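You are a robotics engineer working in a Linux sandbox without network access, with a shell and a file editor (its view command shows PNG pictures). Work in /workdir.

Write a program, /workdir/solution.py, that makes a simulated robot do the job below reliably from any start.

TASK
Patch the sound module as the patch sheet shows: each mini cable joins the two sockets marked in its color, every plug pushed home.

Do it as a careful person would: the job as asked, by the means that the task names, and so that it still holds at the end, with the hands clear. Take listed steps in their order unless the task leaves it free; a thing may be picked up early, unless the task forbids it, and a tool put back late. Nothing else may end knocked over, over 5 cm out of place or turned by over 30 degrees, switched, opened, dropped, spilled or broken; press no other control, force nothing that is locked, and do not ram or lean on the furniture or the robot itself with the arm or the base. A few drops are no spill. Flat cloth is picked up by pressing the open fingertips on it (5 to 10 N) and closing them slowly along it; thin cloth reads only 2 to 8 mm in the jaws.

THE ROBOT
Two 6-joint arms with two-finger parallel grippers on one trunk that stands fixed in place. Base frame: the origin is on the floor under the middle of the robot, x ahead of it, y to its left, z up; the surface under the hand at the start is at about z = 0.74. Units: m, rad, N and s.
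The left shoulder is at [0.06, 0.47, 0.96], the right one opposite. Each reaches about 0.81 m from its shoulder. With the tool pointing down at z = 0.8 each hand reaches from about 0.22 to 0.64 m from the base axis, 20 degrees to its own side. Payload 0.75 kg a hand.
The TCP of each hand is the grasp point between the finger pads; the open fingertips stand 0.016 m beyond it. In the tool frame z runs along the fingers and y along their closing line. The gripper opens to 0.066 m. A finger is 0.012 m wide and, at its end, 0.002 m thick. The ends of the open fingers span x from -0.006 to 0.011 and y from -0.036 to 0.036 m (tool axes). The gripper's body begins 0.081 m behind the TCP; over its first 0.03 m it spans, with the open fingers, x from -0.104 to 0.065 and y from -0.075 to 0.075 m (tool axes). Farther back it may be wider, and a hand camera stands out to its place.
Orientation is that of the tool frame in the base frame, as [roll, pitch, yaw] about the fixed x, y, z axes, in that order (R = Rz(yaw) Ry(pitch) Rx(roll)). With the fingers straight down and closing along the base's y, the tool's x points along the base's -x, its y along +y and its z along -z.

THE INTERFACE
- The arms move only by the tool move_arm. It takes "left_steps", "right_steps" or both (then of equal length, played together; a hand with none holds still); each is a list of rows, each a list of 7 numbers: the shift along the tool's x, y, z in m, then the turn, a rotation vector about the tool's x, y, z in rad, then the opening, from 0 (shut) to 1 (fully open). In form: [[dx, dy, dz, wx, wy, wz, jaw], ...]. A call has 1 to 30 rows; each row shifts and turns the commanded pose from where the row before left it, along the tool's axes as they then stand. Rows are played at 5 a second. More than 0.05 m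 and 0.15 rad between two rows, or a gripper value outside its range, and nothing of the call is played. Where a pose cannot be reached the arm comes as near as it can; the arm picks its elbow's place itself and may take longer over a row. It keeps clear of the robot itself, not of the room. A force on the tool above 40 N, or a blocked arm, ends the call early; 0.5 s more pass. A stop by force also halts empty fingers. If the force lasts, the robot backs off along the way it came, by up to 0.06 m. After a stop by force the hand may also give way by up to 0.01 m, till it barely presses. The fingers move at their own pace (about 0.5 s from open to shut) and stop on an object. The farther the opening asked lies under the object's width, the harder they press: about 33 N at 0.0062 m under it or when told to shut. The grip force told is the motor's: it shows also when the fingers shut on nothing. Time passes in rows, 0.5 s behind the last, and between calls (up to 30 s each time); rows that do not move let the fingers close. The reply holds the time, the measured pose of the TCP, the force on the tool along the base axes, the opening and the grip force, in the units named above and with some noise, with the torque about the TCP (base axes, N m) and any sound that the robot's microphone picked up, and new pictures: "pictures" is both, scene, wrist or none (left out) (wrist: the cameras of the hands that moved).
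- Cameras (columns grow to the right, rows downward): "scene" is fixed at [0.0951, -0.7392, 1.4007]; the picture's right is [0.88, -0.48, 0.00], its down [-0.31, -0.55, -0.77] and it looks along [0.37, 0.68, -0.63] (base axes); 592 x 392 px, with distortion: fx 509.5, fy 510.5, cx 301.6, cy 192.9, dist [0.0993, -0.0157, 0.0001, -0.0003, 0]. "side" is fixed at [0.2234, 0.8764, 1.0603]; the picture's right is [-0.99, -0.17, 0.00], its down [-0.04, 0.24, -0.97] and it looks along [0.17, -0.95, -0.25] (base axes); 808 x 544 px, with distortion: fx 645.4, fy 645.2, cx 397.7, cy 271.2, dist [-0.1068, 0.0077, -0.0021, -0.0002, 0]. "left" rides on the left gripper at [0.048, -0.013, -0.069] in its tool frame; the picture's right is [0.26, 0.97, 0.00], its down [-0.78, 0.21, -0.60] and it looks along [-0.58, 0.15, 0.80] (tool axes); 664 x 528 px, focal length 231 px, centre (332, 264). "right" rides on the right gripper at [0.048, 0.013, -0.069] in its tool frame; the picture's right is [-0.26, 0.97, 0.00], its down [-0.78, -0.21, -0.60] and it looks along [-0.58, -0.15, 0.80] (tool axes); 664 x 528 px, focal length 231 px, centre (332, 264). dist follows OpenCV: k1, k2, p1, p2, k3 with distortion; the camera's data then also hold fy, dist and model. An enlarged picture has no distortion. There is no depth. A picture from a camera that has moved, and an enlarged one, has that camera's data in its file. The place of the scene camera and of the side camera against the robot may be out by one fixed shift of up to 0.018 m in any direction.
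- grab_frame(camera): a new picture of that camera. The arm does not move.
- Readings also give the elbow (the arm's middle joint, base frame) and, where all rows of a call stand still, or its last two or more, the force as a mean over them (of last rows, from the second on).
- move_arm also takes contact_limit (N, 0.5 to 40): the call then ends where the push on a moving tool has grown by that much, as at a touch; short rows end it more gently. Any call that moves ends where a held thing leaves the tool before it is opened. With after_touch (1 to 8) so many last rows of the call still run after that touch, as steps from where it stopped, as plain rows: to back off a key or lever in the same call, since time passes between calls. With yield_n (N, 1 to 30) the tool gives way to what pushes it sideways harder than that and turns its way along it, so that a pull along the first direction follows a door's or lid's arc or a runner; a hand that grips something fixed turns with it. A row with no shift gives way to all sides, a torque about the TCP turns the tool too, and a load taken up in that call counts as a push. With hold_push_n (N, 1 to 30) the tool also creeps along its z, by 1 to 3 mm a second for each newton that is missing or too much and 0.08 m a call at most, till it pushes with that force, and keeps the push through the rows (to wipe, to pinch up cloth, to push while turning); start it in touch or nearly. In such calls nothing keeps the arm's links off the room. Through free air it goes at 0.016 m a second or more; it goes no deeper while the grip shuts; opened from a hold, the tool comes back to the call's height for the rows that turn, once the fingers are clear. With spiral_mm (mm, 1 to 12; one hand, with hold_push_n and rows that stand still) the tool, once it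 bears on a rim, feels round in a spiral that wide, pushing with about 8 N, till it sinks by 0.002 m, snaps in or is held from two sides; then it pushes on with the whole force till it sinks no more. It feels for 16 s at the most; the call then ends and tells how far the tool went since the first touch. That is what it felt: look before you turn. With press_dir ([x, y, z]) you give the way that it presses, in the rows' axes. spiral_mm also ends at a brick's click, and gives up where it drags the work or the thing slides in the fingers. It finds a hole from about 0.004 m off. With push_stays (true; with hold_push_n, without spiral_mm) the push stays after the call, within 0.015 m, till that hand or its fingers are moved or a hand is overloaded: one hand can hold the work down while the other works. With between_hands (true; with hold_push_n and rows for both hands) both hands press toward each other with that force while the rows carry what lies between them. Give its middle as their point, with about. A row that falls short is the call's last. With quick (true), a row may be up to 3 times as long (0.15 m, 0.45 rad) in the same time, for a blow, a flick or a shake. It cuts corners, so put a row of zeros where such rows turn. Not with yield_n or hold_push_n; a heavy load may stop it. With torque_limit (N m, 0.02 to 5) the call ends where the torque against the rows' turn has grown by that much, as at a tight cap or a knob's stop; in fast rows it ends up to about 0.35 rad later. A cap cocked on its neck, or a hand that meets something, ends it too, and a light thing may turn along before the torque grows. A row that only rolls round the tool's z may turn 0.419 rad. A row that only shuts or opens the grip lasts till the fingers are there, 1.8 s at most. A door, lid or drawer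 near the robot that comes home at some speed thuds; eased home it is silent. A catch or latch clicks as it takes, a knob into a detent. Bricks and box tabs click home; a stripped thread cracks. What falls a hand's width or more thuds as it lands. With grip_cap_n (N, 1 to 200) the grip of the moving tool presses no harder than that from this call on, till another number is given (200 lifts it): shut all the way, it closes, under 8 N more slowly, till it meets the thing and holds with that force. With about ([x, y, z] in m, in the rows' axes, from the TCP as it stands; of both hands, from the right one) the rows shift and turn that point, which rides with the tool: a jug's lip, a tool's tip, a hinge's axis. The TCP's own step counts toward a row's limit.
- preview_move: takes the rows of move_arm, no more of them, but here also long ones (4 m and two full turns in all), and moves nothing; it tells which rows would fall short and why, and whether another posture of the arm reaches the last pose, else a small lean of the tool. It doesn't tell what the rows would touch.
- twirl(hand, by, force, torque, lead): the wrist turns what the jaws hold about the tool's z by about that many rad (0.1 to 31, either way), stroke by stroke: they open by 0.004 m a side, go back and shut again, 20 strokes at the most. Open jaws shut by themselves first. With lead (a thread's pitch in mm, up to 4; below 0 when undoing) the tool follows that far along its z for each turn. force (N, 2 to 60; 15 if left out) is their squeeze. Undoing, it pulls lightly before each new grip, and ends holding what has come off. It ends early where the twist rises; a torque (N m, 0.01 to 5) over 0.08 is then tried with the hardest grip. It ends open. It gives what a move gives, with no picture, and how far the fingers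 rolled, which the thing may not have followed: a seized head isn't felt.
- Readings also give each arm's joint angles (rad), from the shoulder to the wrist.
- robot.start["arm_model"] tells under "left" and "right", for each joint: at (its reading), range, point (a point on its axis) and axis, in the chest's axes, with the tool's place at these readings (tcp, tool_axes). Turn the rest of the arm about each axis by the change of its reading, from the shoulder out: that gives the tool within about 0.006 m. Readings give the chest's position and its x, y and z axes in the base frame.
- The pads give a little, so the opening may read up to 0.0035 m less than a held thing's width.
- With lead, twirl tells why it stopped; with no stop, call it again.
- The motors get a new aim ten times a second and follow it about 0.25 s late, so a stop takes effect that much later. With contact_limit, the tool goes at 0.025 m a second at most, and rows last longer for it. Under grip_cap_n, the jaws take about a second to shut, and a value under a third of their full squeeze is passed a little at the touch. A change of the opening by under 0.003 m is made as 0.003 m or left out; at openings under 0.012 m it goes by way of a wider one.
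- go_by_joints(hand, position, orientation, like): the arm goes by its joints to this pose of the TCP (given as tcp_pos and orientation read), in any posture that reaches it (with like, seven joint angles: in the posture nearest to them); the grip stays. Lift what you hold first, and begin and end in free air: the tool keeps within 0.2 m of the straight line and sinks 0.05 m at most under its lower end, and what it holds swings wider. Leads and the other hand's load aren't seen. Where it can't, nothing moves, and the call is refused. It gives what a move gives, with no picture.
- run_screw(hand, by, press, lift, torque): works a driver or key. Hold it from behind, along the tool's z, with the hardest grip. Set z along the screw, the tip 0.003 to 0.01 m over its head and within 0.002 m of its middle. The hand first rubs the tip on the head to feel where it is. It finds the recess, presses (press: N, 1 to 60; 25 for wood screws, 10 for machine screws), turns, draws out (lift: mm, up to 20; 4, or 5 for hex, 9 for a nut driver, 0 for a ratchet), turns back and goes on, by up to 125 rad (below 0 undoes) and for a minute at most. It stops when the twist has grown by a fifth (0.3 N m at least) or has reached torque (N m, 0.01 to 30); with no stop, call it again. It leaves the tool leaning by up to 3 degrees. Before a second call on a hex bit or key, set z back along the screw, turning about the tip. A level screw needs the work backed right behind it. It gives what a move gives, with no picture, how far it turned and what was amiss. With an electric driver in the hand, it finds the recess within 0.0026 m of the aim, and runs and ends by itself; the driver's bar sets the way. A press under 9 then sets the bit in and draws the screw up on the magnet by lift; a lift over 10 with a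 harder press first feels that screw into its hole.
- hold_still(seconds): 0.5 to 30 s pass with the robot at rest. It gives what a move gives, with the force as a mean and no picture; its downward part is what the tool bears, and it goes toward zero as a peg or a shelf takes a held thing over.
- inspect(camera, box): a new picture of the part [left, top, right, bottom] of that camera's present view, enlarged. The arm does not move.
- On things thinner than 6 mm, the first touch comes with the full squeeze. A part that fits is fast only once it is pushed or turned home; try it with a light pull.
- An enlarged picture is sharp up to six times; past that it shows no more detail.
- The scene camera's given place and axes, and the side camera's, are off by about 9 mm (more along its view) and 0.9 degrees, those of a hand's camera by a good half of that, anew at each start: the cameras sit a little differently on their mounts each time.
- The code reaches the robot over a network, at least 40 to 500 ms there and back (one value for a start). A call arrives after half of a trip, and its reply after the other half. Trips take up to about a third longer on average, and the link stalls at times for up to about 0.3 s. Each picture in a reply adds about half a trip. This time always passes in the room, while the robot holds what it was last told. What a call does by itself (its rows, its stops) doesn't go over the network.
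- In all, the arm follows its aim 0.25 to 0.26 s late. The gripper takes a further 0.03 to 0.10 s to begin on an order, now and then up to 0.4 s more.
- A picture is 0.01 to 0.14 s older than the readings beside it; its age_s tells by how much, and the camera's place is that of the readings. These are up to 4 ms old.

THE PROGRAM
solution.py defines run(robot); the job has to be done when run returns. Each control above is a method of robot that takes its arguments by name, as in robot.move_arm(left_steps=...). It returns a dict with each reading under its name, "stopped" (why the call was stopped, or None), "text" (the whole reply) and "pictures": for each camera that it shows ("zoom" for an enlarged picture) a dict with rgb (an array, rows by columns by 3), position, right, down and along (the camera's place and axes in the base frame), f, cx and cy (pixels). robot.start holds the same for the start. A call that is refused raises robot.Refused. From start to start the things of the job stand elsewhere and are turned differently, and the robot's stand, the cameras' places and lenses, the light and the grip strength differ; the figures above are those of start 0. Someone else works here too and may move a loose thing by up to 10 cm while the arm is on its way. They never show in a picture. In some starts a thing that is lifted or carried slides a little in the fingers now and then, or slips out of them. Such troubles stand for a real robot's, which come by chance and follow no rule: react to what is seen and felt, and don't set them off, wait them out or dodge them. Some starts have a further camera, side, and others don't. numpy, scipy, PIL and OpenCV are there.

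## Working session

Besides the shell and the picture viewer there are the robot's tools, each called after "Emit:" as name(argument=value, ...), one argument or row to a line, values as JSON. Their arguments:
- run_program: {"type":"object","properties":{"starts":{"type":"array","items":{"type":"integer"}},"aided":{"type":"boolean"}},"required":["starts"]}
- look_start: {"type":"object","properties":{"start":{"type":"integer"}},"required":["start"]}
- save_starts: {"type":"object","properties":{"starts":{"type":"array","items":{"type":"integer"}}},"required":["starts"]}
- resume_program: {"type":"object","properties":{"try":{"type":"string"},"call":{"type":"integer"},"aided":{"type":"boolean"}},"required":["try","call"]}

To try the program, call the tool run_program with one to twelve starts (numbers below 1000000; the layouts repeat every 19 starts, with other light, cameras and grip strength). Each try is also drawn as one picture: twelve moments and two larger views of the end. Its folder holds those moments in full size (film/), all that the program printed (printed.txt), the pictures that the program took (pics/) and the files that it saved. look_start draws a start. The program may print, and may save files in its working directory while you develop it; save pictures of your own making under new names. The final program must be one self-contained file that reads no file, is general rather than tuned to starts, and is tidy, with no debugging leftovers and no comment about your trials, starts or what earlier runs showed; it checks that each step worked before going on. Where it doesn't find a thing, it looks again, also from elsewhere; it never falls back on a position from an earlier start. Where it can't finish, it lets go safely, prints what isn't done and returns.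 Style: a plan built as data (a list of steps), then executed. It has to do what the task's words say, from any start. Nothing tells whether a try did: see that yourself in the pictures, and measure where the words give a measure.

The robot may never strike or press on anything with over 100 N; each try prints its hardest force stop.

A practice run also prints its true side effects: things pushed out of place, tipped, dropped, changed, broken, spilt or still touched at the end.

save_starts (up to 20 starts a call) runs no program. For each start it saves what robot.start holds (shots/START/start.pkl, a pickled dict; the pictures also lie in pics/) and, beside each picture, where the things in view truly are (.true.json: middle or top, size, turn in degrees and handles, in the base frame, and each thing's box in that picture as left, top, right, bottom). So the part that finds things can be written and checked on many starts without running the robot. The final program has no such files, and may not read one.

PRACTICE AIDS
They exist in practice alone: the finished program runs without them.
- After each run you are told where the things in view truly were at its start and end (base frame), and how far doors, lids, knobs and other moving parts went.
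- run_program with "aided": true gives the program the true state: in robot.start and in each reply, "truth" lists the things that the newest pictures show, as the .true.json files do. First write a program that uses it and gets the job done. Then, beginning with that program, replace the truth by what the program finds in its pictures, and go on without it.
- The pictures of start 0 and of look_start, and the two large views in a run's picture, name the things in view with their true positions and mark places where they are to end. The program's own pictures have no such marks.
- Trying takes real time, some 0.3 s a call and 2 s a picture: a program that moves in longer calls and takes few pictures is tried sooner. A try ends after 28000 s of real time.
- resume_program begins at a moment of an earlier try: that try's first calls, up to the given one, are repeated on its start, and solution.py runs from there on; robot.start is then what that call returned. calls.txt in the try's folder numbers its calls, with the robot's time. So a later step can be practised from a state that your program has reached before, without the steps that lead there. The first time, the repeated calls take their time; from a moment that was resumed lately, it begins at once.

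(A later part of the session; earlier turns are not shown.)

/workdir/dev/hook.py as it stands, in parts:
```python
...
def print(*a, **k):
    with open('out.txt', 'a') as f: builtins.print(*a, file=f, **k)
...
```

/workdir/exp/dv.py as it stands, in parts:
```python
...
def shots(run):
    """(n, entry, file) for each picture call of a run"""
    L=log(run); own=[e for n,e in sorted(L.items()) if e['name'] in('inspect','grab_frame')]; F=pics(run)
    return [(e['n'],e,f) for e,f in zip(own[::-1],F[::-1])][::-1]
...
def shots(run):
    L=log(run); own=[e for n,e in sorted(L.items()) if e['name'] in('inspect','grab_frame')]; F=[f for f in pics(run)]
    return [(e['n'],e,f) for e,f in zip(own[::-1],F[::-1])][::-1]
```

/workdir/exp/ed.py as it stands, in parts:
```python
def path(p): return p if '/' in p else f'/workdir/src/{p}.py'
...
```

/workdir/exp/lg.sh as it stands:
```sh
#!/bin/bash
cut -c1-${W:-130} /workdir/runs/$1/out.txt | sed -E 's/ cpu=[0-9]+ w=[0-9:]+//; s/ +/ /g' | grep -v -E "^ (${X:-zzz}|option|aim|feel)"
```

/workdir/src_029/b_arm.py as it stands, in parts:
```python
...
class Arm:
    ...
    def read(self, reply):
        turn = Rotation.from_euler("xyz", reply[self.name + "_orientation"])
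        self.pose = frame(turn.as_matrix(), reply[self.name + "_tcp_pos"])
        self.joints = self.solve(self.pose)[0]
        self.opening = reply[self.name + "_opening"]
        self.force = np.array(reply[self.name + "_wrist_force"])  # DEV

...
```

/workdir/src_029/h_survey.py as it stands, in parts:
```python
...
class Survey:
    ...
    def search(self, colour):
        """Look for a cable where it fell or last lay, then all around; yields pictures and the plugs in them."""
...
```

```bash
cd /workdir && cat exp/dv.py exp/t10.py; ls runs/029_start15 runs/029_start15/film; ls runs/029_start15/pics | head -5; W=120 X="pin|drive|depth|peck|try|over|touch|panel" exp/lg.sh 029_start15 | sed -n 1,95p
```

```text
import sys; sys.path.insert(0,'/workdir/exp')
from core import *; import json,glob,pickle,time
np.set_printoptions(precision=4, suppress=True, linewidth=170)
def data(f):
    d=json.load(open(f[:-4]+'.json')); d['rgb']=cv2.imread(f)[:,:,::-1].copy(); return d
def load(f): return Picture(data(f))
def pics(run): return [f for f in sorted(glob.glob(f'/workdir/runs/{run}/pics/*.png')) if '/000_' not in f]
def dots(im,U,col=(0,255,0),r=1):
    for u in np.reshape(U,(-1,2)):
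        if abs(u).max()<3000: cv2.circle(im,tuple(np.round(u*8).astype(int)),int(8*r),col,-1,cv2.LINE_AA,3)
def mont(ims,n,w,name='a'):
    ims=[cv2.resize(a,(w,int(w*a.shape[0]/a.shape[1])),interpolation=cv2.INTER_AREA if w<a.shape[1] else cv2.INTER_CUBIC) for a in ims]
    h=max(a.shape[0] for a in ims); ims=[np.pad(a,((0,h-a.shape[0]),(0,0),(0,0))) for a in ims]
    while len(ims)%n: ims.append(ims[0]*0)
    cv2.imwrite(f'/workdir/v/{name}.png',np.vstack([np.hstack(ims[i:i+n]) for i in range(0,len(ims),n)]))
def text(im,t,y=18,s=0.7): cv2.putText(im,str(t),(4,y),0,s,(0,0,0),4); cv2.putText(im,str(t),(4,y),0,s,(0,255,255),1)
def log(run):
    out=[]; f=open(f'/workdir/runs/{run}/log.pkl','rb')
    while True:
        try: out.append(pickle.load(f))
        except EOFError: return {e['n']:e for e in out}
def drawplug(im,p,plug,col=(0,255,0),r=1.5):
    dots(im,p.pixel(plug_outline(plug)[0]),col,r); dots(im,p.pixel(plug[:3,3]),(255,255,0),2)
class O: pass
def shots(run):
    """(n, entry, file) for each picture call of a run"""
    L=log(run); own=[e for n,e in sorted(L.items()) if e['name'] in('inspect','grab_frame')]; F=pics(run)
    return [(e['n'],e,f) for e,f in zip(own[::-1],F[::-1])][::-1]
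def seen(e,f):
    a=O(); vars(a).update([a for a in e['arms'] if a['name']==e['kw']['camera']][0]); p=load(f); p.pose=a.pose@a.mount
    if a.grip: g=O(); vars(g).update(a.grip); a.grip=g
    for sign in [-a.side] if a.grip else [-1,1]: p.hide(carry(inverse(a.mount),finger_corners(a.opening,sign)))
    return a,p
def ang(g): return np.degrees(np.arctan2(g[:2,2],g[2,2])).round(1)
def shots(run):
    L=log(run); own=[e for n,e in sorted(L.items()) if e['name'] in('inspect','grab_frame')]; F=[f for f in pics(run)]
    return [(e['n'],e,f) for e,f in zip(own[::-1],F[::-1])][::-1]
from dv import *
ims=[]
for arg in sys.argv[2:]:
    run,ns=arg.split(':'); S=shots(run)
    for n,e,f in S:
        if str(n) in ns.split(','):
            a,p=seen(e,f); im=cv2.imread(f); text(im,f'{run[-6:]} {n} {a.name}'); ims.append(im)
k=int(sys.argv[1]); mont(ims,k,1860//k)
runs/029_start15:
calls.txt
film
film.png
log.pkl
out.txt
pics
printed.txt
solution.py
start.pkl

runs/029_start15/film:
00_0s.png
01_42s.png
02_70s.png
03_106s.png
04_154s.png
05_216s.png
06_273s.png
07_380s.png
08_508s.png
09_632s.png
10_702s.png
11_791s.png
000_left.json
000_left.png
000_right.json
000_right.png
000_scene.json
 order ('green', 'yellow', 'red', 'purple', 'blue', 'orange')
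[8 t=9] pick green
 pick [1.95, inf, 2.49, inf] left [0.376 0.269 0.739] 95.0 0.021
 shut 0.0097 [-1.1 -0.5 -1.4]
 grip 0.76 [ 2.8 -5.7 -22.2] [ 97.8 -170.2]
[22 t=36] take_hanging right
 approach 0 28 0.051 [ 1.44 -0.17 1.93 -0.87 0.83 0.58] [0.318 0. 0.973] [ 0. -0. -1.]
 approach 10 -28 0.052 [ 0.55 0.19 1.96 1.57 1.12 -1.17] [0.315 0.005 0.982] [-0.3 0.35 -0.89]
 not seen 0.025
 home [-67.8 -1.7 16.8] 18.7 [-0.18 0.58 -0.79] [-0.5 0.7 1. ]
 home [-7.3 -3.3 14.6] 18.7 [-0.26 0.32 -0.91] [1.9 0. 1.5]
 home [-4.5 9. 1.3] 2.2 [-0.25 0.35 -0.9 ] [-4.1 -2.2 1.1]
 home [-0.3 2.8 -0.6] 2.5 [-0.25 0.35 -0.9 ] [-0.1 -0.4 -3.1]
 shut 0.0094 [-0.2 0.5 0.5]
 grip 0.65 [ 0. -1.6 -31.6] [58. -4.4]
[39 t=59] take_hanging left
 stretched [0.007 0.003 0.248] 0.0097 [ 0.7 -0.4 2.8] [3.6 4.6 2.7]
 approach 20 -28 0.041 [-1.44 0.24 1.45 0.8 1.15 -0.68] [ 0.311 -0.018 0.974] [-0.11 0.06 -0.99]
 home [-58.1 -7.9 55.6] 7.1 [ 0. -0.01 -1. ] [-0.5 5.5 -0.6]
 home [-14.9 2.5 10.9] 1.0 [ 0.01 -0.01 -1. ] [-0.9 -0.4 2.3]
 home [ 0.9 -1.4 1. ] 1.2 [ 0. -0.02 -1. ] [-1.6 4.7 0.3]
 shut 0.0095 [ 0.4 -2.3 0.9]
 grip 0.95 [ -1.6 2.7 -33.9] [49.1 -9.5]
[55 t=82] hover
[55 t=82] spread
 hover 3.82 0.026
[60 t=94] enter ('left', (1, 1), 48)
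 grip 1.0 [ -1.5 1.6 -34.3] [50.2 -9.3]
 grip 0.97 [ -1.5 1. -34.5] [50.7 -9.6]
 grip 0.97 [ -1.6 2. -34.2] [49.6 -9. ]
 grip 1.0 [ -1.5 1.6 -34.3] [50.2 -9.2]
 grip 0.95 [ -1.6 2.1 -34.1] [50.4 -9. ]
 grip 0.95 [ -1.5 0.7 -34.6] [51.1 -9.4]
 grip 1.0 [ -1.4 0.5 -34.7] [51.2 -9.2]
 grip 0.98 [ -1.5 1.2 -35.2] [42.6 -3.6]
 grip 0.86 [ -1.9 4.1 -35.2] [26. 2.1]
 grip 0.84 [ -1.9 4. -35.4] [25. 1.5]
green: the green plug has shifted in the left hand
[80 t=113] recover green
 grip 0.51 [ -1.8 3.3 -37. ] [22.5 3. ]
 grip 0.76 [ 1.2 1.7 -30.7] [54.9 -5.4]
[85 t=117] take_hanging left
 stretched [ 0.007 -0.013 0.252] 0.0094 [ 1.3 2.3 10.8] [ 0. -6.2 -9. ]
 approach -30 21 0.043 [-0.65 0.37 1.43 -1.12 1.2 1.15] [ 0.334 -0.046 0.981] [-0.07 -0.17 -0.98]
 home [-55.9 -4.9 50. ] 1.0 [-0.06 -0.15 -0.99] [ 5.8 -3.2 0.1]
 home [-16.7 -2.3 22. ] 1.6 [-0.08 -0.15 -0.99] [-4.7 4.8 -1.1]
 not seen 0.025
 home [1.6 0.5 1. ] 7.9 [-0.08 -0.29 -0.95] [0.1 1.3 1.5]
 home [-1.1 -3.3 -5. ] 9.8 [-0.08 -0.14 -0.99] [ 5.5 -5.2 -1.3]
 home [0.9 1.4 4.4] 0.0 [-0.09 -0.28 -0.95] [-4.6 3.7 -1. ]
 not seen 0.025
 not seen 0.045
 home [-1.8 -1.6 -4.4] 0.0 [-0.08 -0.15 -0.98] [0.2 1. 2.5]
 shut 0.0097 [ 2.1 -2.4 0.2]
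 grip 0.9 [ -0.5 -0.7 -26.4] [49.4 -2.2]
[113 t=148] hover
[113 t=148] spread
 hover 4.24 0.029
[117 t=158] enter ('left', (1, 1), 48)
 grip 0.9 [ -0.6 -0.4 -26.3] [50.2 -1.7]
 grip 0.93 [ -0.4 -0.8 -26.4] [50.3 -1.6]
 grip 0.87 [ -0.5 -0.8 -26.5] [50.4 -1.7]
 grip 0.91 [ -0.4 -1.3 -26.7] [50.2 -1.8]
 grip 0.97 [ -0.2 -2.1 -26.8] [50.4 -1.3]
 grip 0.97 [ -0.1 -2.6 -27.2] [47.9 -0.1]
[129 t=171] enter ('right', (1, 2), 48)
 grip 0.82 [ 1.6 3.6 -29.8] [51.9 -5.5]
 grip 0.77 [ 1. 0.9 -30.8] [56.5 -4.1]
 grip 0.76 [ 1.2 1.7 -30.5] [57.2 -4.1]
 grip 0.71 [ 1.3 1.6 -30.7] [55.2 -4.4]
 grip 0.9 [ 1.5 2.7 -30.2] [44.5 -3.7]
 grip 0.71 [ 0.9 -0. -34.1] [31.2 -0.4]
 grip 0.8 [ 1.2 -5.8 -44.8] [38.1 6.3]
 STOPPED 144 stopped in row 4 (right hand): the arm was blocked; the commanded pose is now the measured one
green: a move ended early (stopped in row 4 (right hand): the arm was blocked; the commanded pose is now the measured on
[144 t=188] recover green
 grip 0.7 [ 2.2 1.2 -49.2] [23.2 7.7]
[147 t=190] draw_out ('left', (1, 1), 48)
[147 t=190] take_standing ('left', (1, 1), 48)
 STOPPED 148 stopped in row 5 (left hand): the arm was blocked; the commanded pose is now the measured one
green: a move ended early (stopped in row 5 (left hand): the arm was blocked; the commanded pose is now the measured one
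[148 t=193] recover green
 grip 0.79 [ 0.2 -1.6 -27.9] [40.2 5.4]
[153 t=198] recover green
 STOPPED 155 stopped in row 4 (left hand): the arm was blocked; the commanded pose is now the measured one
[155 t=200] recover green
 grip 0.83 [ 0.1 -0.5 -28.4] [36.9 7.8]
[160 t=205] take_hanging right
 approach -40 -21 0.036 [ 1.4 -0.17 1.89 -0.77 0.83 1.55] [0.321 0. 0.973] [ 0. -0. -1.]
 STOPPED 161 stopped in row 4 (left hand): the arm was blocked; the commanded pose is now the measured one
green: a move ended early (stopped in row 4 (left hand): the arm was blocked; the commanded pose is now the measured one
[161 t=207] recover green
 grip 0.77 [ -0.5 1.5 -29. ] [22.1 9.8]
[166 t=212] take_hanging right
 approach -60 -28 0.051 [ 1.55 -0. 1.74 -0.95 1.12 2.06] [0.321 0. 0.973] [ 0. -0. -1.]
```

```bash
cd /workdir && python3 exp/t10.py 4 029_start15:59,66,77,79,116,128,133,143,146,152,159,165 2>&1 | tail -3; python3 - <<'EOF'
import sys; sys.path.insert(0,'/workdir/exp')
from dv import *
print([n for n,e,f in shots('029_start15')][20:110])
EOF
```

```text
[50, 52, 55, 59, 60, 62, 64, 66, 68, 70, 72, 74, 76, 78, 80, 83, 85, 90, 91, 93, 95, 97, 99, 101, 103, 105, 107, 109, 110, 113, 116, 117, 119, 121, 123, 125, 127, 129, 131, 133, 135, 137, 139, 141, 143, 147, 151, 158, 164, 170, 175, 177, 178, 182, 184, 185, 189, 191, 192, 195, 200, 201, 203, 205, 207, 209, 212, 217, 218, 220, 222, 224, 227, 232, 233, 235, 237, 239, 241, 243, 246, 252, 253, 255, 257, 259, 262, 266, 268, 270]
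```

View /workdir/runs/029_start15/film.png

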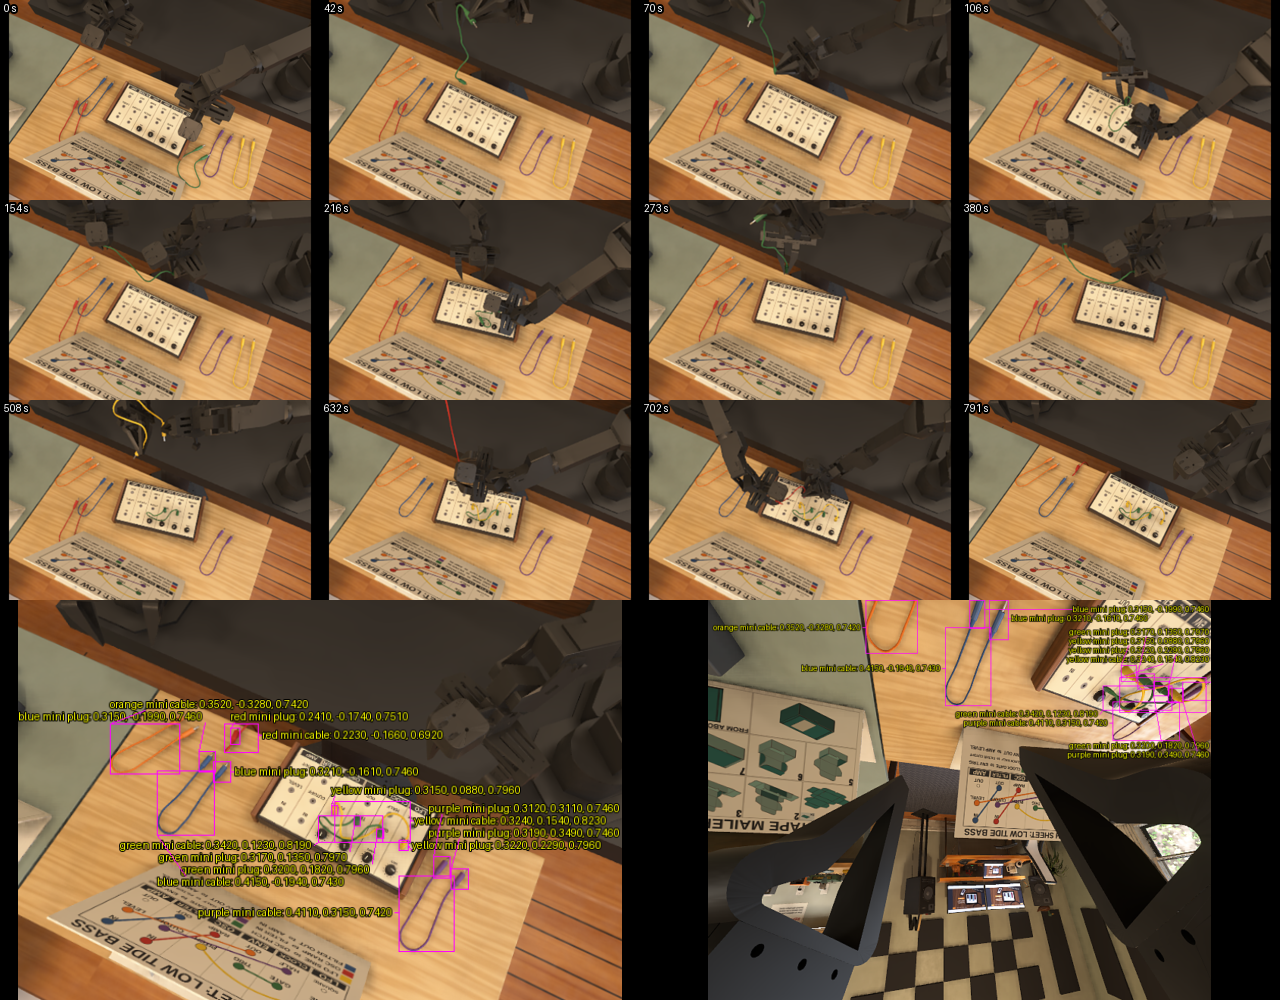

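```bash
cd /workdir && sed -n '/^\[60 t=94/,/^\[80 /p' runs/029_start15/out.txt | cut -c1-150 | sed -E 's/ +/ /g'; python3 exp/t10.py 4 029_start15:60,68,72,74,76,78,137,143
```

```text
[60 t=94 cpu=14 w=19:17:21] enter ('left', (1, 1), 48)
 grip 1.0 [ -1.5 1.6 -34.3] [50.2 -9.3]
 pin [ 1.3 0.8 27. ] [-0.2 0.4] 260 0.84 [-3.2 1.6 1.5] 2
 grip 0.97 [ -1.5 1. -34.5] [50.7 -9.6]
 pin [-0.4 0.9 7.7] [0.2 0.6] 233 0.8 [ 0.4 -0.5 1.5] 3
 try -0.3 [0. 0. 0.]
 aim [ 2.7 -2. ] 7.7 [ 0. 22.6 0. -40.5 -1.1 20.6] 0.91
 grip 0.97 [ -1.6 2. -34.2] [49.6 -9. ]
 pin [ 2.4 -0.7 9.5] [ 0.3 -0.4] 239 0.81 [-2.3 2.1 1.6] 4
 aim [ 0.4 -0.7] 9.5 [ 0. 22.4 -0. -11. 1.8 6.8] 0.91
 grip 1.0 [ -1.5 1.6 -34.3] [50.2 -9.2]
 pin [ 2.8 -2.5 11.1] [-0. -0.9] 239 0.83 [-2.5 0.9 1.8] 5
 aim [0.5 0.7] 10.4 [ 0. 22.3 -0. 3.8 -4.6 -5. ] 0.91
 grip 0.95 [ -1.6 2.1 -34.1] [50.4 -9. ]
 pin [ 3.8 -1.1 9.9] [-0.1 -0.5] 242 0.83 [-1. 1.2 1.9] 6
 aim [-0.9 -0.5] 9.9 [ 0. 22.1 0. 1.3 4.8 2.5] 0.91
 grip 0.95 [ -1.5 0.7 -34.6] [51.1 -9.4]
 pin [ 3.5 -2.5 10.8] [-0.1 -0.9] 242 0.84 [-0.5 0.6 1.5] 7
 aim [-0.3 0.8] 9.7 [ 0. 20.9 0. 10.7 -2.7 -7.2] 0.91
 grip 1.0 [ -1.4 0.5 -34.7] [51.2 -9.2]
 pin [ 3.3 -1.3 9.7] [ 0. -0.5] 239 0.84 [0.3 0.3 0.6] 8
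 aim [-0.5 -0.3] 9.7 [ 0. 21.2 0. 0.8 2.6 1.3] 0.91
 peck [ -1. 30.3 -1.3 -8.8 -1.1 -10.4] [ 0. 34.9 0. -16.6 -0.6 8.2] [ 1. 19.9 1.3 -10.9 -3.4 21.6]
 grip 0.98 [ -1.5 1.2 -35.2] [42.6 -3.6]
 pin [ 1.4 -4.7 -4.7] [ 2.1 -7.3] 223 0.79 [-3.7 1.3 5.8] 1
 grip 0.86 [ -1.9 4.1 -35.2] [26. 2.1]
 pin [ 1. -4.2 26.3] [ 5.2 -15. ] 242 0.81 [ 1.2 1. -3.2] 1
 grip 0.84 [ -1.9 4. -35.4] [25. 1.5]
 pin [ 1.9 0. 10.5] [-0.5 -0.5] 165 0.72 [-3.6 2.9 1. ] 2
green: the green plug has shifted in the left hand
[80 t=113 cpu=16 w=19:20:14] recover green
```

View /workdir/v/a.png

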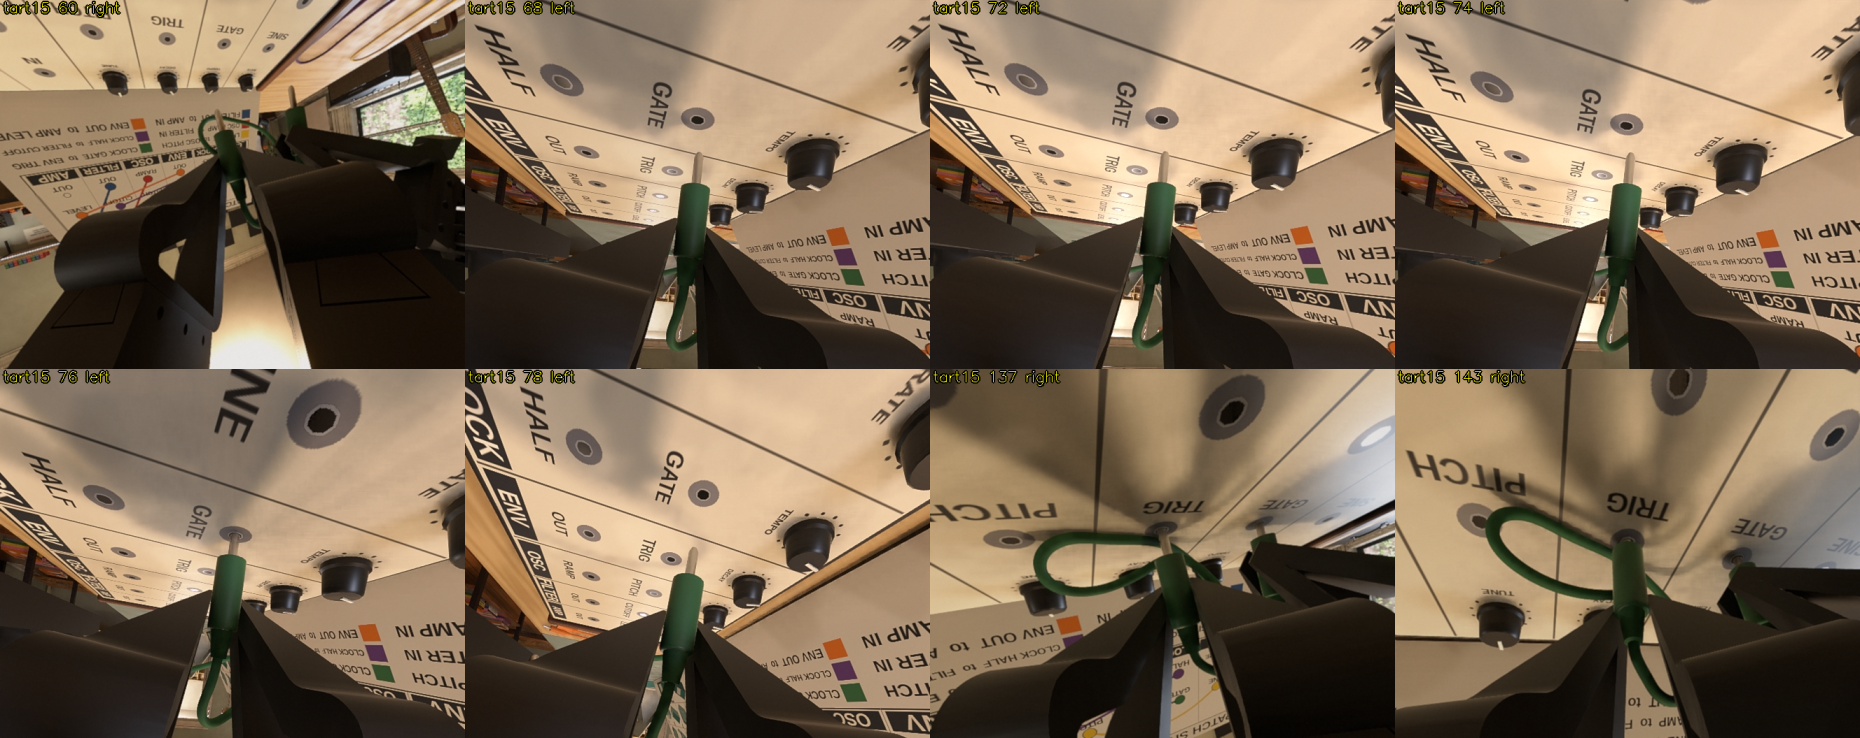

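```bash
cd /workdir && cat > exp/t46.py <<'EOF'
import re,sys,glob
run=sys.argv[1]
for d in sorted(glob.glob(f'/workdir/runs/{run}_start*'),key=lambda d:int(d.split('start')[1])):
    L=open(d+'/out.txt').read().split('\n'); out=None; g=None
    for i,l in enumerate(L):
        l=re.sub(r' +',' ',l).replace('[ ','[').replace(' ]',']')
        m=re.match(r"\[(\d+) t=(\d+).*\] (\w+)(.*)",l)
        if m:
            if out: print(out)
            out=None
            if m[3]=='enter': out=f"{d.split('start')[1]}:{m[1]} {m[4][3]}{''.join(re.findall(r'\d',m[4])[:2])}"; na=0; want=False
        if l.startswith(' grip'): g=re.findall(r'\[(.*?)\]',l)[1].split()[0]
        if not out: continue
        if l.startswith(' aim'): na+=1
        if l.startswith(' peck'): out+=f' | a{na} {float(g):.0f}'; na=0; want=True
        if l.startswith(' drive'): out+=' D'; want=True
        if l.startswith(' pin') and want: v=re.findall(r'\[(.*?)\]',l)[0]; out+=f'>{float(g):.0f} ({v})'; want=False
        if re.match(r'[a-z]+: ',l): out+=' !!'+l.split(': ')[1][4:40]
EOF
python3 exp/t46.py 029 | cut -c1-250
```

```text
12:98 l11 | a2 51>51 (3.8 0.7 -0.4) | a7 51>56 (8.9 -1.4 7.5) !!ve ended early (stopped in row 4 (le
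12:195 l11 | a3 50>41 (-0.3 0.7 -3.7) D>40 (2.9 -4.1 -8.5) | a2 43>28 (4.7 -6.4 -3.4) !!left hand cannot go straight there
12:225 l11 | a4 48>38 (1.6 -2.1 -1.5) D>39 (-0.3 -0.7 -1.1) | a7 48>39 (-0.2 -0.2 -2.) D>36 (-0.7 0.7 -2.9) | a5 46>42 (0.3 -0.7 -2.1) D>36 (0.7 -0.4 -9.2)
12:275 r12 | a2 48>44 (0.2 1.3 -3.4) D>37 (-0.3 -0.4 -7.9)
12:454 l10 | a3 46>42 (0.8 0.2 -2.4) D>45 (3.6 0.1 -4.3)
12:466 r13 | a4 51>51 (-0.5 -0.1 -2.6) D>49 (0.5 0.4 -7.2)
12:573 l01 | a1 43>49 (3.2 0.3 0.) !!left hand has met something
13:119 l11 | a3 43>44 (0.9 -1.8 -3.8) D>42 (0.6 -1.6 -8.7)
13:133 r12 | a4 52>53 (-3.4 8.1 11.9) | a5 52>54 (-5.5 6.2 7.6) | a5 53>54 (-7.2 5.6 5.4) | a1 53>52 (-3.5 6.1 7.1) | a6 53>52 (-5.2 4.9 5.5) | a4 53>52 (-7.8 3.9 2.8) | a6 53>53 (-3.2 5.2 3.6) !!green plug did not find its socket
13:218 r12 | a7 54>53 (-3.3 6.5 8.1) | a5 54>52 (-2.9 6.8 7.1) | a4 53>54 (-3.4 3.9 6.9) | a2 54>53 (-2.9 4.8 4.9) | a7 53>57 (-3.6 2.8 7.1) | a3 53>57 (-4.8 2.6 4.3) | a5 53>56 (-1.2 4.4 2.8) !!green plug did not find its socket
13:305 r12 | a5 53>54 (-2.9 8.8 8.2) | a3 53>53 (-4.4 6.3 7.) | a4 53>53 (-5.2 3.2 5.4) | a2 53>53 (-3.6 4.7 3.8) | a3 54>51 (-4.8 5.7 5.7) | a7 53>54 (-5.6 3.5 6.9) | a2 54>50 (-2.9 5.9 5.5) !!green plug did not find its socket
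13:382 r12 | a6 53>53 (-0.4 5.1 11.) | a4 53>52 (-3.4 6. 7.2) | a4 54>60 (-4.6 2.2 2.6) | a3 54>53 (-0.5 3.9 2.8) | a7 54>51 (-3.1 5.2 5.6) | a7 53>54 (-0.7 0.1 -0.9) D>48 (1.5 0.6 -8.1)
14:90 l11 | a2 49>49 (0.8 -2. -3.5) D>50 (0.7 -2.4 -5.1)
14:100 r12 | a6 60>57 (2.7 -1. 0.) | a6 58>66 (0.2 0.1 -3.1) D>56 (0.9 0.1 -7.4)
15:60 l11 | a6 51>43 (1.4 -4.7 -4.7) !!green plug has shifted in the left h
15:117 l11 | a3 50>50 (-0. -0.2 -2.7) D>48 (-0.3 0.1 -7.1)
15:129 r12 | a2 57>55 (1.3 0.5 -3.3) D>44 (4.4 2. -8.) !!ve ended early (stopped in row 4 (ri
15:293 l11 | a2 52>48 (0. -0.4 -3.5) D>49 (-0.1 -0.3 -7.)
15:303 r12 | a3 49>41 (0.8 1. -2.7) D>42 (0.1 0.4 -7.7)
15:445 l10 | a3 49>47 (0.2 -0.2 -3.8) D>47 (-0.1 -0.4 -7.)
15:457 r13 | a1 51>58 (0.2 0.2 -3.4) D>58 (1.3 0.3 -7.2)
15:529 l03 | a3 52>56 (0.3 -0.6 -3.7) D>57 (0.5 -0.8 -6.9)
15:541 r24 !!red plug has shifted in the right ha
16:100 l11 | a3 50>48 (0.3 -1.2 -4.2) D>45 (-0.1 -0.7 -8.)
16:112 r12 | a2 50>52 (1. 0.6 -2.8) D>53 (1.3 0.2 -5.5)
16:230 l10 | a3 56>59 (0.6 0.3 -4.) D>60 (1. 0.1 -7.)
16:242 r13 | a2 50>58 (-0.4 0.3 -3.3) D>60 (-2.9 -0.7 -4.1)
16:338 l03 | a6 52>49 (-0.1 -0.1 -3.3) D>51 (0.2 -0.3 -7.8)
16:356 r24 !!red plug has shifted in the right ha
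16:369 r24 | a4 48>45 (0.4 0.2 -1.4) D>50 (-0.3 -0.1 -7.3)
16:531 l01 !!left hand has met something
16:546 l01 !!ve ended early (stopped in row 5 (le
17:76 l11 | a3 52>49 (0.4 -0.9 -3.4) D>52 (1.1 -2.7 -8.)
17:88 r12 | a3 45>45 (1.8 0.9 -1.8) D>48 (2.7 1. -8.)
17:129 l11 | a4 41>16 (0.4 -0.6 -4.8) D>13 (3.8 -11.1 -10.9) !!green plug has shifted in the left h
18:59 l11 | a2 47>49 (1. -1.1 -3.6) D>48 (1. -1.2 -7.5)
18:69 r12 | a2 52>54 (-0.8 -0.2 -3.1) D>51 (-0.9 -0.8 -7.7)
19:109 l11 | a5 51>55 (0. -0.4 -3.7) D>53 (-0.6 0.7 -7.7)
19:125 r12 | a2 48>48 (0.8 0.1 -2.7) D>48 (0.9 0. -7.8)
19:316 l10 | a4 51>58 (0.4 0.2 -3.5) D>58 (1. -0. -6.9)
19:330 r13 | a2 50>51 (0. 0.3 -3.4) D>50 (0.4 0.2 -7.8)
19:411 l03 | a3 50>52 (0.1 -0.4 -3.1) D>47 (-0.2 0.2 -7.9)
19:423 r24 | a2 50>54 (0.1 0.9 -3.1) D>54 (-0.5 0.7 -7.)
19:571 l01 | a3 49>48 (-0.5 -0.4 -3.3) D>43 (-0.8 -0.1 -8.3)
19:583 r14 | a2 48>49 (-0.5 -0.6 -3.1) D>49 (-0.3 -0.3 -7.)
19:702 l04 !!ve ended early (stopped in row 4 (le
20:102 l11 | a3 53>50 (0.8 -0.8 -3.8) D>47 (0.7 -0.7 -8.3)
20:116 r12 | a2 51>38 (2.2 6.2 -3.7) | a2 46>43 (1.8 4. -4.1)
20:268 l10 | a4 57>60 (-0.2 0.3 -3.3) D>60 (-0.6 0.8 -7.1)
20:282 r13 | a2 47>50 (0.2 0.4 -3.3) D>49 (0.9 0.3 -8.2)
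20:354 l01 | a2 47>43 (-0.2 -0.6 -3.4) D>35 (-0.3 -0.4 -8.)
20:368 r14 | a2 50>47 (-0.1 0.2 -4.3) D>48 (0.2 0.2 -7.8)
20:628 l04 | a7 38>44 (0.8 0.8 -1.8) D>48 (0.2 3.2 -1.6) | a2 54>46 (0.1 -1.1 -2.8) D>64 (-5.9 4.9 -7.9) | a5 57>50 (-0.9 0.9 -3.) D>48 (6.7 -8.8 -6.8) | a7 41>25 (4.8 -6.3 -4.6) !!left hand cannot go straight there
21:69 l11 | a7 52>35 (1.1 8.1 -0.4) | a2 54>47 (0.9 -4. -3.7) | a3 46>28 (2.6 -3.1 -0.8) | a5 48>36 (2.1 -6.6 -4.8) | a5 40>31 (-0. 0.1 -3.8) D>34 (2.2 -5.9 -9.3) !!green plug has shifted in the left h
21:195 l11 | a7 53>40 (1.9 -0.3 -0.8) | a5 54>38 (0.2 -0.8 -3.5) D>43 (3.2 -6.3 -4.7) | a4 50>45 (0.2 -0.3 -3.2) D>43 (-0.1 0.3 -5.)
21:255 r12 | a2 51>53 (1.8 0.6 -3.) D>54 (1. 0. -7.4)
21:341 l10 !!yellow cable slipped out of the righ
21:469 l10 | a3 53>56 (-1.3 0.4 -3.9) D>55 (-1.1 0.5 -6.5)
21:481 r13 | a7 53>55 (1.9 -0. 1.5) | a6 52>51 (-1.1 -0.4 -3.1) D>58 (-2.9 -1. -7.1)
21:600 l03 | a2 52>53 (-0.1 -0.2 -3.8) D>51 (0.1 -0.1 -7.8)
21:610 r24 | a3 52>48 (0.4 1. -4.3) D>47 (0.2 -0.1 -9.5)
22:59 l11 | a4 58>58 (0.2 -0.6 -3.5) D>55 (-0. -0.3 -7.6)
22:73 r12 | a2 50>52 (0.3 0.3 -3.4) D>51 (0. 0. -9.2)
22:195 l10 | a3 58>63 (-1.5 0.4 -2.9) D>70 (-1.9 0.4 -4.4)
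22:207 r13 | a2 52>58 (1. 0.9 -3.5) D>57 (-1.8 -0.8 -7.2)
23:79 l11 !!green plug has shifted in the left h
23:119 l11 | a3 51>46 (0.1 -0.6 -3.2) D>48 (0.3 -0.6 -7.2)
23:131 r12 | a2 50>40 (1.2 0.5 -3.6) D>43 (1.1 0.2 -8.8)
23:267 l10 | a3 51>56 (0.2 -0.3 -4.4)
23:277 r13 | a1 52>51 (0.3 -0.1 -3.6) D>50 (1.2 0.5 -8.4)
23:354 l03 | a5 55>51 (-0. 0.1 -3.8) D>54 (1. -0.7 -8.3)
23:370 r24 | a2 45>45 (0.3 1.8 -4.) D>49 (0.1 2. -9.)
23:463 l01 | a2 46>49 (-0.2 0.1 -3.9) D>55 (-0.7 0.4 -6.1)
23:473 r14 | a1 56>45 (3. 1.5 -3.3) D>50 (4.9 2.6 -8.) | a2 33>24 (0.2 0.2 -2.3) D>18 (6.8 3.5 -10.1) !!purple plug has shifted in the right
23:569 l01 | a7 41>41 (2.1 0.6 -1.4) D>41 (0.8 0.3 -4.5)
23:593 r14 | a2 51>49 (0.1 0.1 -2.2) D>44 (0.2 0. -8.3)
23:719 l04 | a2 56>50 (4.6 0.2 -4.6) | a4 60>48 (0.8 -0. -4.4) D>48 (0.7 0.2 -8.)
23:737 r25 | a3 38>42 (0.4 0.7 -1.3) D>50 (-0.1 -3.2 -0.5) | a3 58>54 (-0.2 0.7 -3.2) D>53 (-0.6 -0.3 -6.7)
```

```bash
cd /workdir && cat > exp/t47.py <<'EOF'
import re,sys,glob
run=sys.argv[1]
for d in sorted(glob.glob(f'/workdir/runs/{run}_start*'),key=lambda d:int(d.split('start')[1])):
    L=open(d+'/out.txt').read().split('\n'); out=''
    for i,l in enumerate(L):
        l=re.sub(r' +',' ',l).replace('[ ','[').replace(' ]',']')
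        m=re.match(r"\[(\d+) t=(\d+).*\] (\w+)(.*)",l)
        if m:
            step=m[3]
            if step=='pick': out+=f"\n{d.split('start')[1]}:{m[1]} {m[4].strip()[:3]} "
            if step=='take_hanging': out+=f" |{m[1]}{m[4][1]}"; ap=None
            if step=='hover': out+=f' H{m[1]}'
            if step=='push_home': out+=' P'
        if l.startswith(' pick'): out+=re.search('left|right',l)[0][0]
        if l.startswith(' stretched'): out+='s'
        if l.startswith(' home'):
            if ap is None: v=[float(x) for x in re.findall(r'\[(.*?)\]',l)[1].split()]; import math; out+=f'({math.degrees(math.acos(min(1,-v[2]))):.0f})'; ap=1
            out+='.'
        if l.startswith(' not seen'): out+='?'
        if l.startswith(' grip') and step=='take_hanging': v=re.findall(r'\[(.*?)\]',l); out+=f'{float(v[1].split()[0]):.0f}'
        if re.match(r'[a-z]+: ',l):
            t=l.split(': ')[1]
            k=[b for a,b in (('pushes','PUSH'),('not where','LOST'),('blocked','BLOCK'),('force on','FORCE'),('straight','STR'),('shifted','SHIFT'),('slipped','SLIP'),('alone','MISS'),('not seen','UNSEEN'),('middle','MID'),('badly','BAD'),('moved','MOVED'),('met some','MET')) if a in t]
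            out+=' '+(k[0] if k else 'X')
    print(out.strip())
EOF
python3 exp/t47.py 029 | cut -c1-330
```

```text
12:8 gre l X
12:15 gre l |35r(0).....52 |52ls??(16)... PUSH |76l(16)...53 H89 X H95 X |130r X |135r X |140ls?(14)... STR |160l(14)...48 |174rs(14)....47 H191 STR H222 P P
12:295 yel l |316r(0)....47 |332rs?? LOST |344r??(8)... PUSH |368r(0)...44 |381rs(0)...55 |396rs(0)...53 |411ls???? LOST |432l??(22)...47 H450 P P
12:499 pur l |516r(0)....47 |532rs(0)....49 |549ls(8)...50 H564 X H570 MET H595 X
13:8 gre l |28r(0)....53 |44ls(16)....55 |61ls?? LOST |73l?(14)....15 |91ls(14).....50 H110 X H116 X H216 X H303 X H380 P P X
13:467 yel  X
13:475 yel  X
13:479 yel l MISS
13:492 yel l MISS
13:505 yel l MISS
13:518 yel  X
13:547 yel  X
13:576 yel  X
14:8 gre l |22r(8).....68 |39rs(14)....58 |56ls?? LOST |71l(30)...48 H85 P P
14:155 yel l |170r(8)...47 |184ls??(27)... PUSH |206l??(31)...?.. PUSH |233l(27)....?.??? LOST |262l??(28).?. STR |281l(28)... MISS |296l(28)..?.??? LOST |320l(28)..?. STR |336l(30)..??? LOST |356l?? PUSH |372l(27)....49 H388 X |395r X |400r X
14:413 red r |433l(0)...52 |447rs(11)...50 H462 X
15:8 gre l |22r?(38)....58 |39ls(0)...49 H55 SHIFT |85ls(8)..?...??.49 H113 X X |160r X |166r X |172r?????? UNSEEN |197r(61)....52 |212rs(30)...49 |227rs(31).....58 |246ls(18)...51 H262 MOVED |270rs(23).....37 H289 P P
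15:338 yel l |353r(0)....54 |369rs(0)...50 |384rs(0)....50 |401l X |407l SLIP |412l(24)...48 |425rs(8)...50 H440 P P
15:475 red r |490l(0)...52 |503rs?(23).....46 H524 SHIFT |553r X |559l X |565l X |571ls(14)...31 |586ls(11)...51 H601 MOVED
16:10 gre l |30r(0)...51 |44rs(0)...51 |59ls??(28)...63 |79ls?(16)...49 H96 P P
16:132 yel l |149r(0)...54 |162ls?(20).?.?. PUSH |186l(22)....52 |201rs(16)...51 H216 X |222l X H227 P P
16:262 red r |277l(0)...50 |290rs?? LOST |303r(23)....50 |319ls(18)...53 H334 SHIFT H365 P P
16:395 pur l |412r(0)....49 |428ls(16)....49 H445 X |451r X |456r X |461rs?? LOST |473r?????? UNSEEN |495r???(16)...56 H516 X H523 X H528 MET H543 X
17:8 gre l |27r(0).?....49 |47ls(24)...56 H62 X |68r X H73 P P X H120 X H126 SHIFT H153 X H169 X H185 X H205 X H223 X H241 MOVED H247 X
17:265 yel l |280r(8)....48 |296rs(8)....50 |313rs(8)...52 |328rs(8)...49 |343rs(8)...55 BAD |362rs(0)...46 |377rs(8)...54 |392rs(8)...51 |407ls(16).?.?.8 |428l MID STR
18:8 gre l |27r(11)...53 |40ls(23)...46 H55 P P
18:89 yel l |104r(0)...55 |118rs(0)...49 |133rs(0)...50 |148rs(0)......54 |169rs(0)...46 BAD |188ls?? LOST |202l(14).?.?.. STR |222l(22).... PUSH |240l(30)....?.88 |260ls?? LOST |273l(28). STR |284l(20)....... PUSH |308l(20).......88 |329ls(20)...48 H344 X |351r X |356r X |361r SLIP |366r???(14)...60 |387r X
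18:400 red r |415l(0)...53 |428rs?(18)...48 H446 X |453l X
19:8 gre l |22r??(22)...? PUSH |48r(18)...36 |61rs(11)...47 |76ls?? LOST |91l(0)...51 H105 P P
19:145 yel l |166r(0)...51 |180rs(0)...54 |195rs(0)...53 |210ls?(14)... STR |228l(14)... PUSH |244l???????? LOST |279l(16)...?. STR |298l(14)...51 H311 P P
19:350 red r |371l(0).....51 |388rs(11)....51 H406 P P
19:443 pur l |458r(8)...??? LOST |480r(8).??? LOST |497r?????(11)...??? LOST |537r(8)...48 |550ls(14)...49 H566 P P
19:603 blu r |620l(8)...54 |634ls(0)...52 |649rs?? LOST |663r(8)......20 |683rs(8)...49 H698 X |709l X |714l X |719l X
20:8 gre l |29r(0)...37 |43rs(0).....50 |62ls(18). PUSH |76l?(20)......51 H97 P P
20:150 yel l |167r(8)...56 |181ls??? LOST |199l PUSH |209l(38).....79 |226ls?(26)....56 |246rs(8)....47 H263 P P
20:302 pur l |319r(8)....52 |335ls(18)...51 H350 P P
20:388 blu r |410l(8)...52 |423rs?? LOST |438r(18)...6 |451r MID |455r MID |459rs??? LOST |476r?????? UNSEEN |502r???? LOST |521r(40)..??? LOST |541r(16)... PUSH |558r(16).....50 |575ls?? LOST |591l?(14)....48 |609rs(27)...48 H624 STR |710ls?(27).
21:8 gre l |27r(0)...53 |41ls PUSH |52l(16)...52 H65 SHIFT |148rs(18)....53 |165ls?? LOST |178l(16)...51 H191 P P
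21:284 yel l |299r(0)....51 |315ls?(18)...52 H333 X H338 SLIP |346r???(26)....47 H369 X |376ls??? LOST |393l?????? UNSEEN |419l(8)...52 |433rs(22)...56 |449rs(20)...53 H464 P P
21:531 red r |546l(8).....52 |564rs?(18). STR |583r(16)...50 H596 P P
21:632 pur l |652r
22:8 gre l |22r(8)...51 |35ls(23)....59 H54 P P
22:93 yel l |119r(0).....50 |136rs(0).....34 |155rs(0).....53 |174ls(34)...55 H190 P P X H228 X H233 X H238 X H243 X H248 X H253 X H258 X H263 X H268 X H273 X H278 X
22:285 red r |300l(0)...50 |314rs?? LOST |332r(11)...51 H345 X
23:8 gre l |22r?(8)...50 |38ls?(8)...79 |56ls?(8)...51 H74 SHIFT |85ls(0)...50 |100rs(20)...51 H115 P P
23:151 yel l |172r?(0).....52 |193ls(20).. STR |207l(18)...50 |221rs?(14)...??? LOST |247r(14)...52 H261 P P
23:295 red r |318l(8)...53 |332rs(20)....45 H349 P P
23:401 pur l |418r(0)....56 |433ls?? LOST |445l(23)...50 H459 SHIFT |500rs?? LOST |517r??????(14)...66 |547rs(16)....50 H564 P P
23:613 blu r? |632l(0)...52 |646rs?? LOST |664r?(23)....49 |681ls(16)...61 |696ls(11).....53 H715 P X P X P X P X
```

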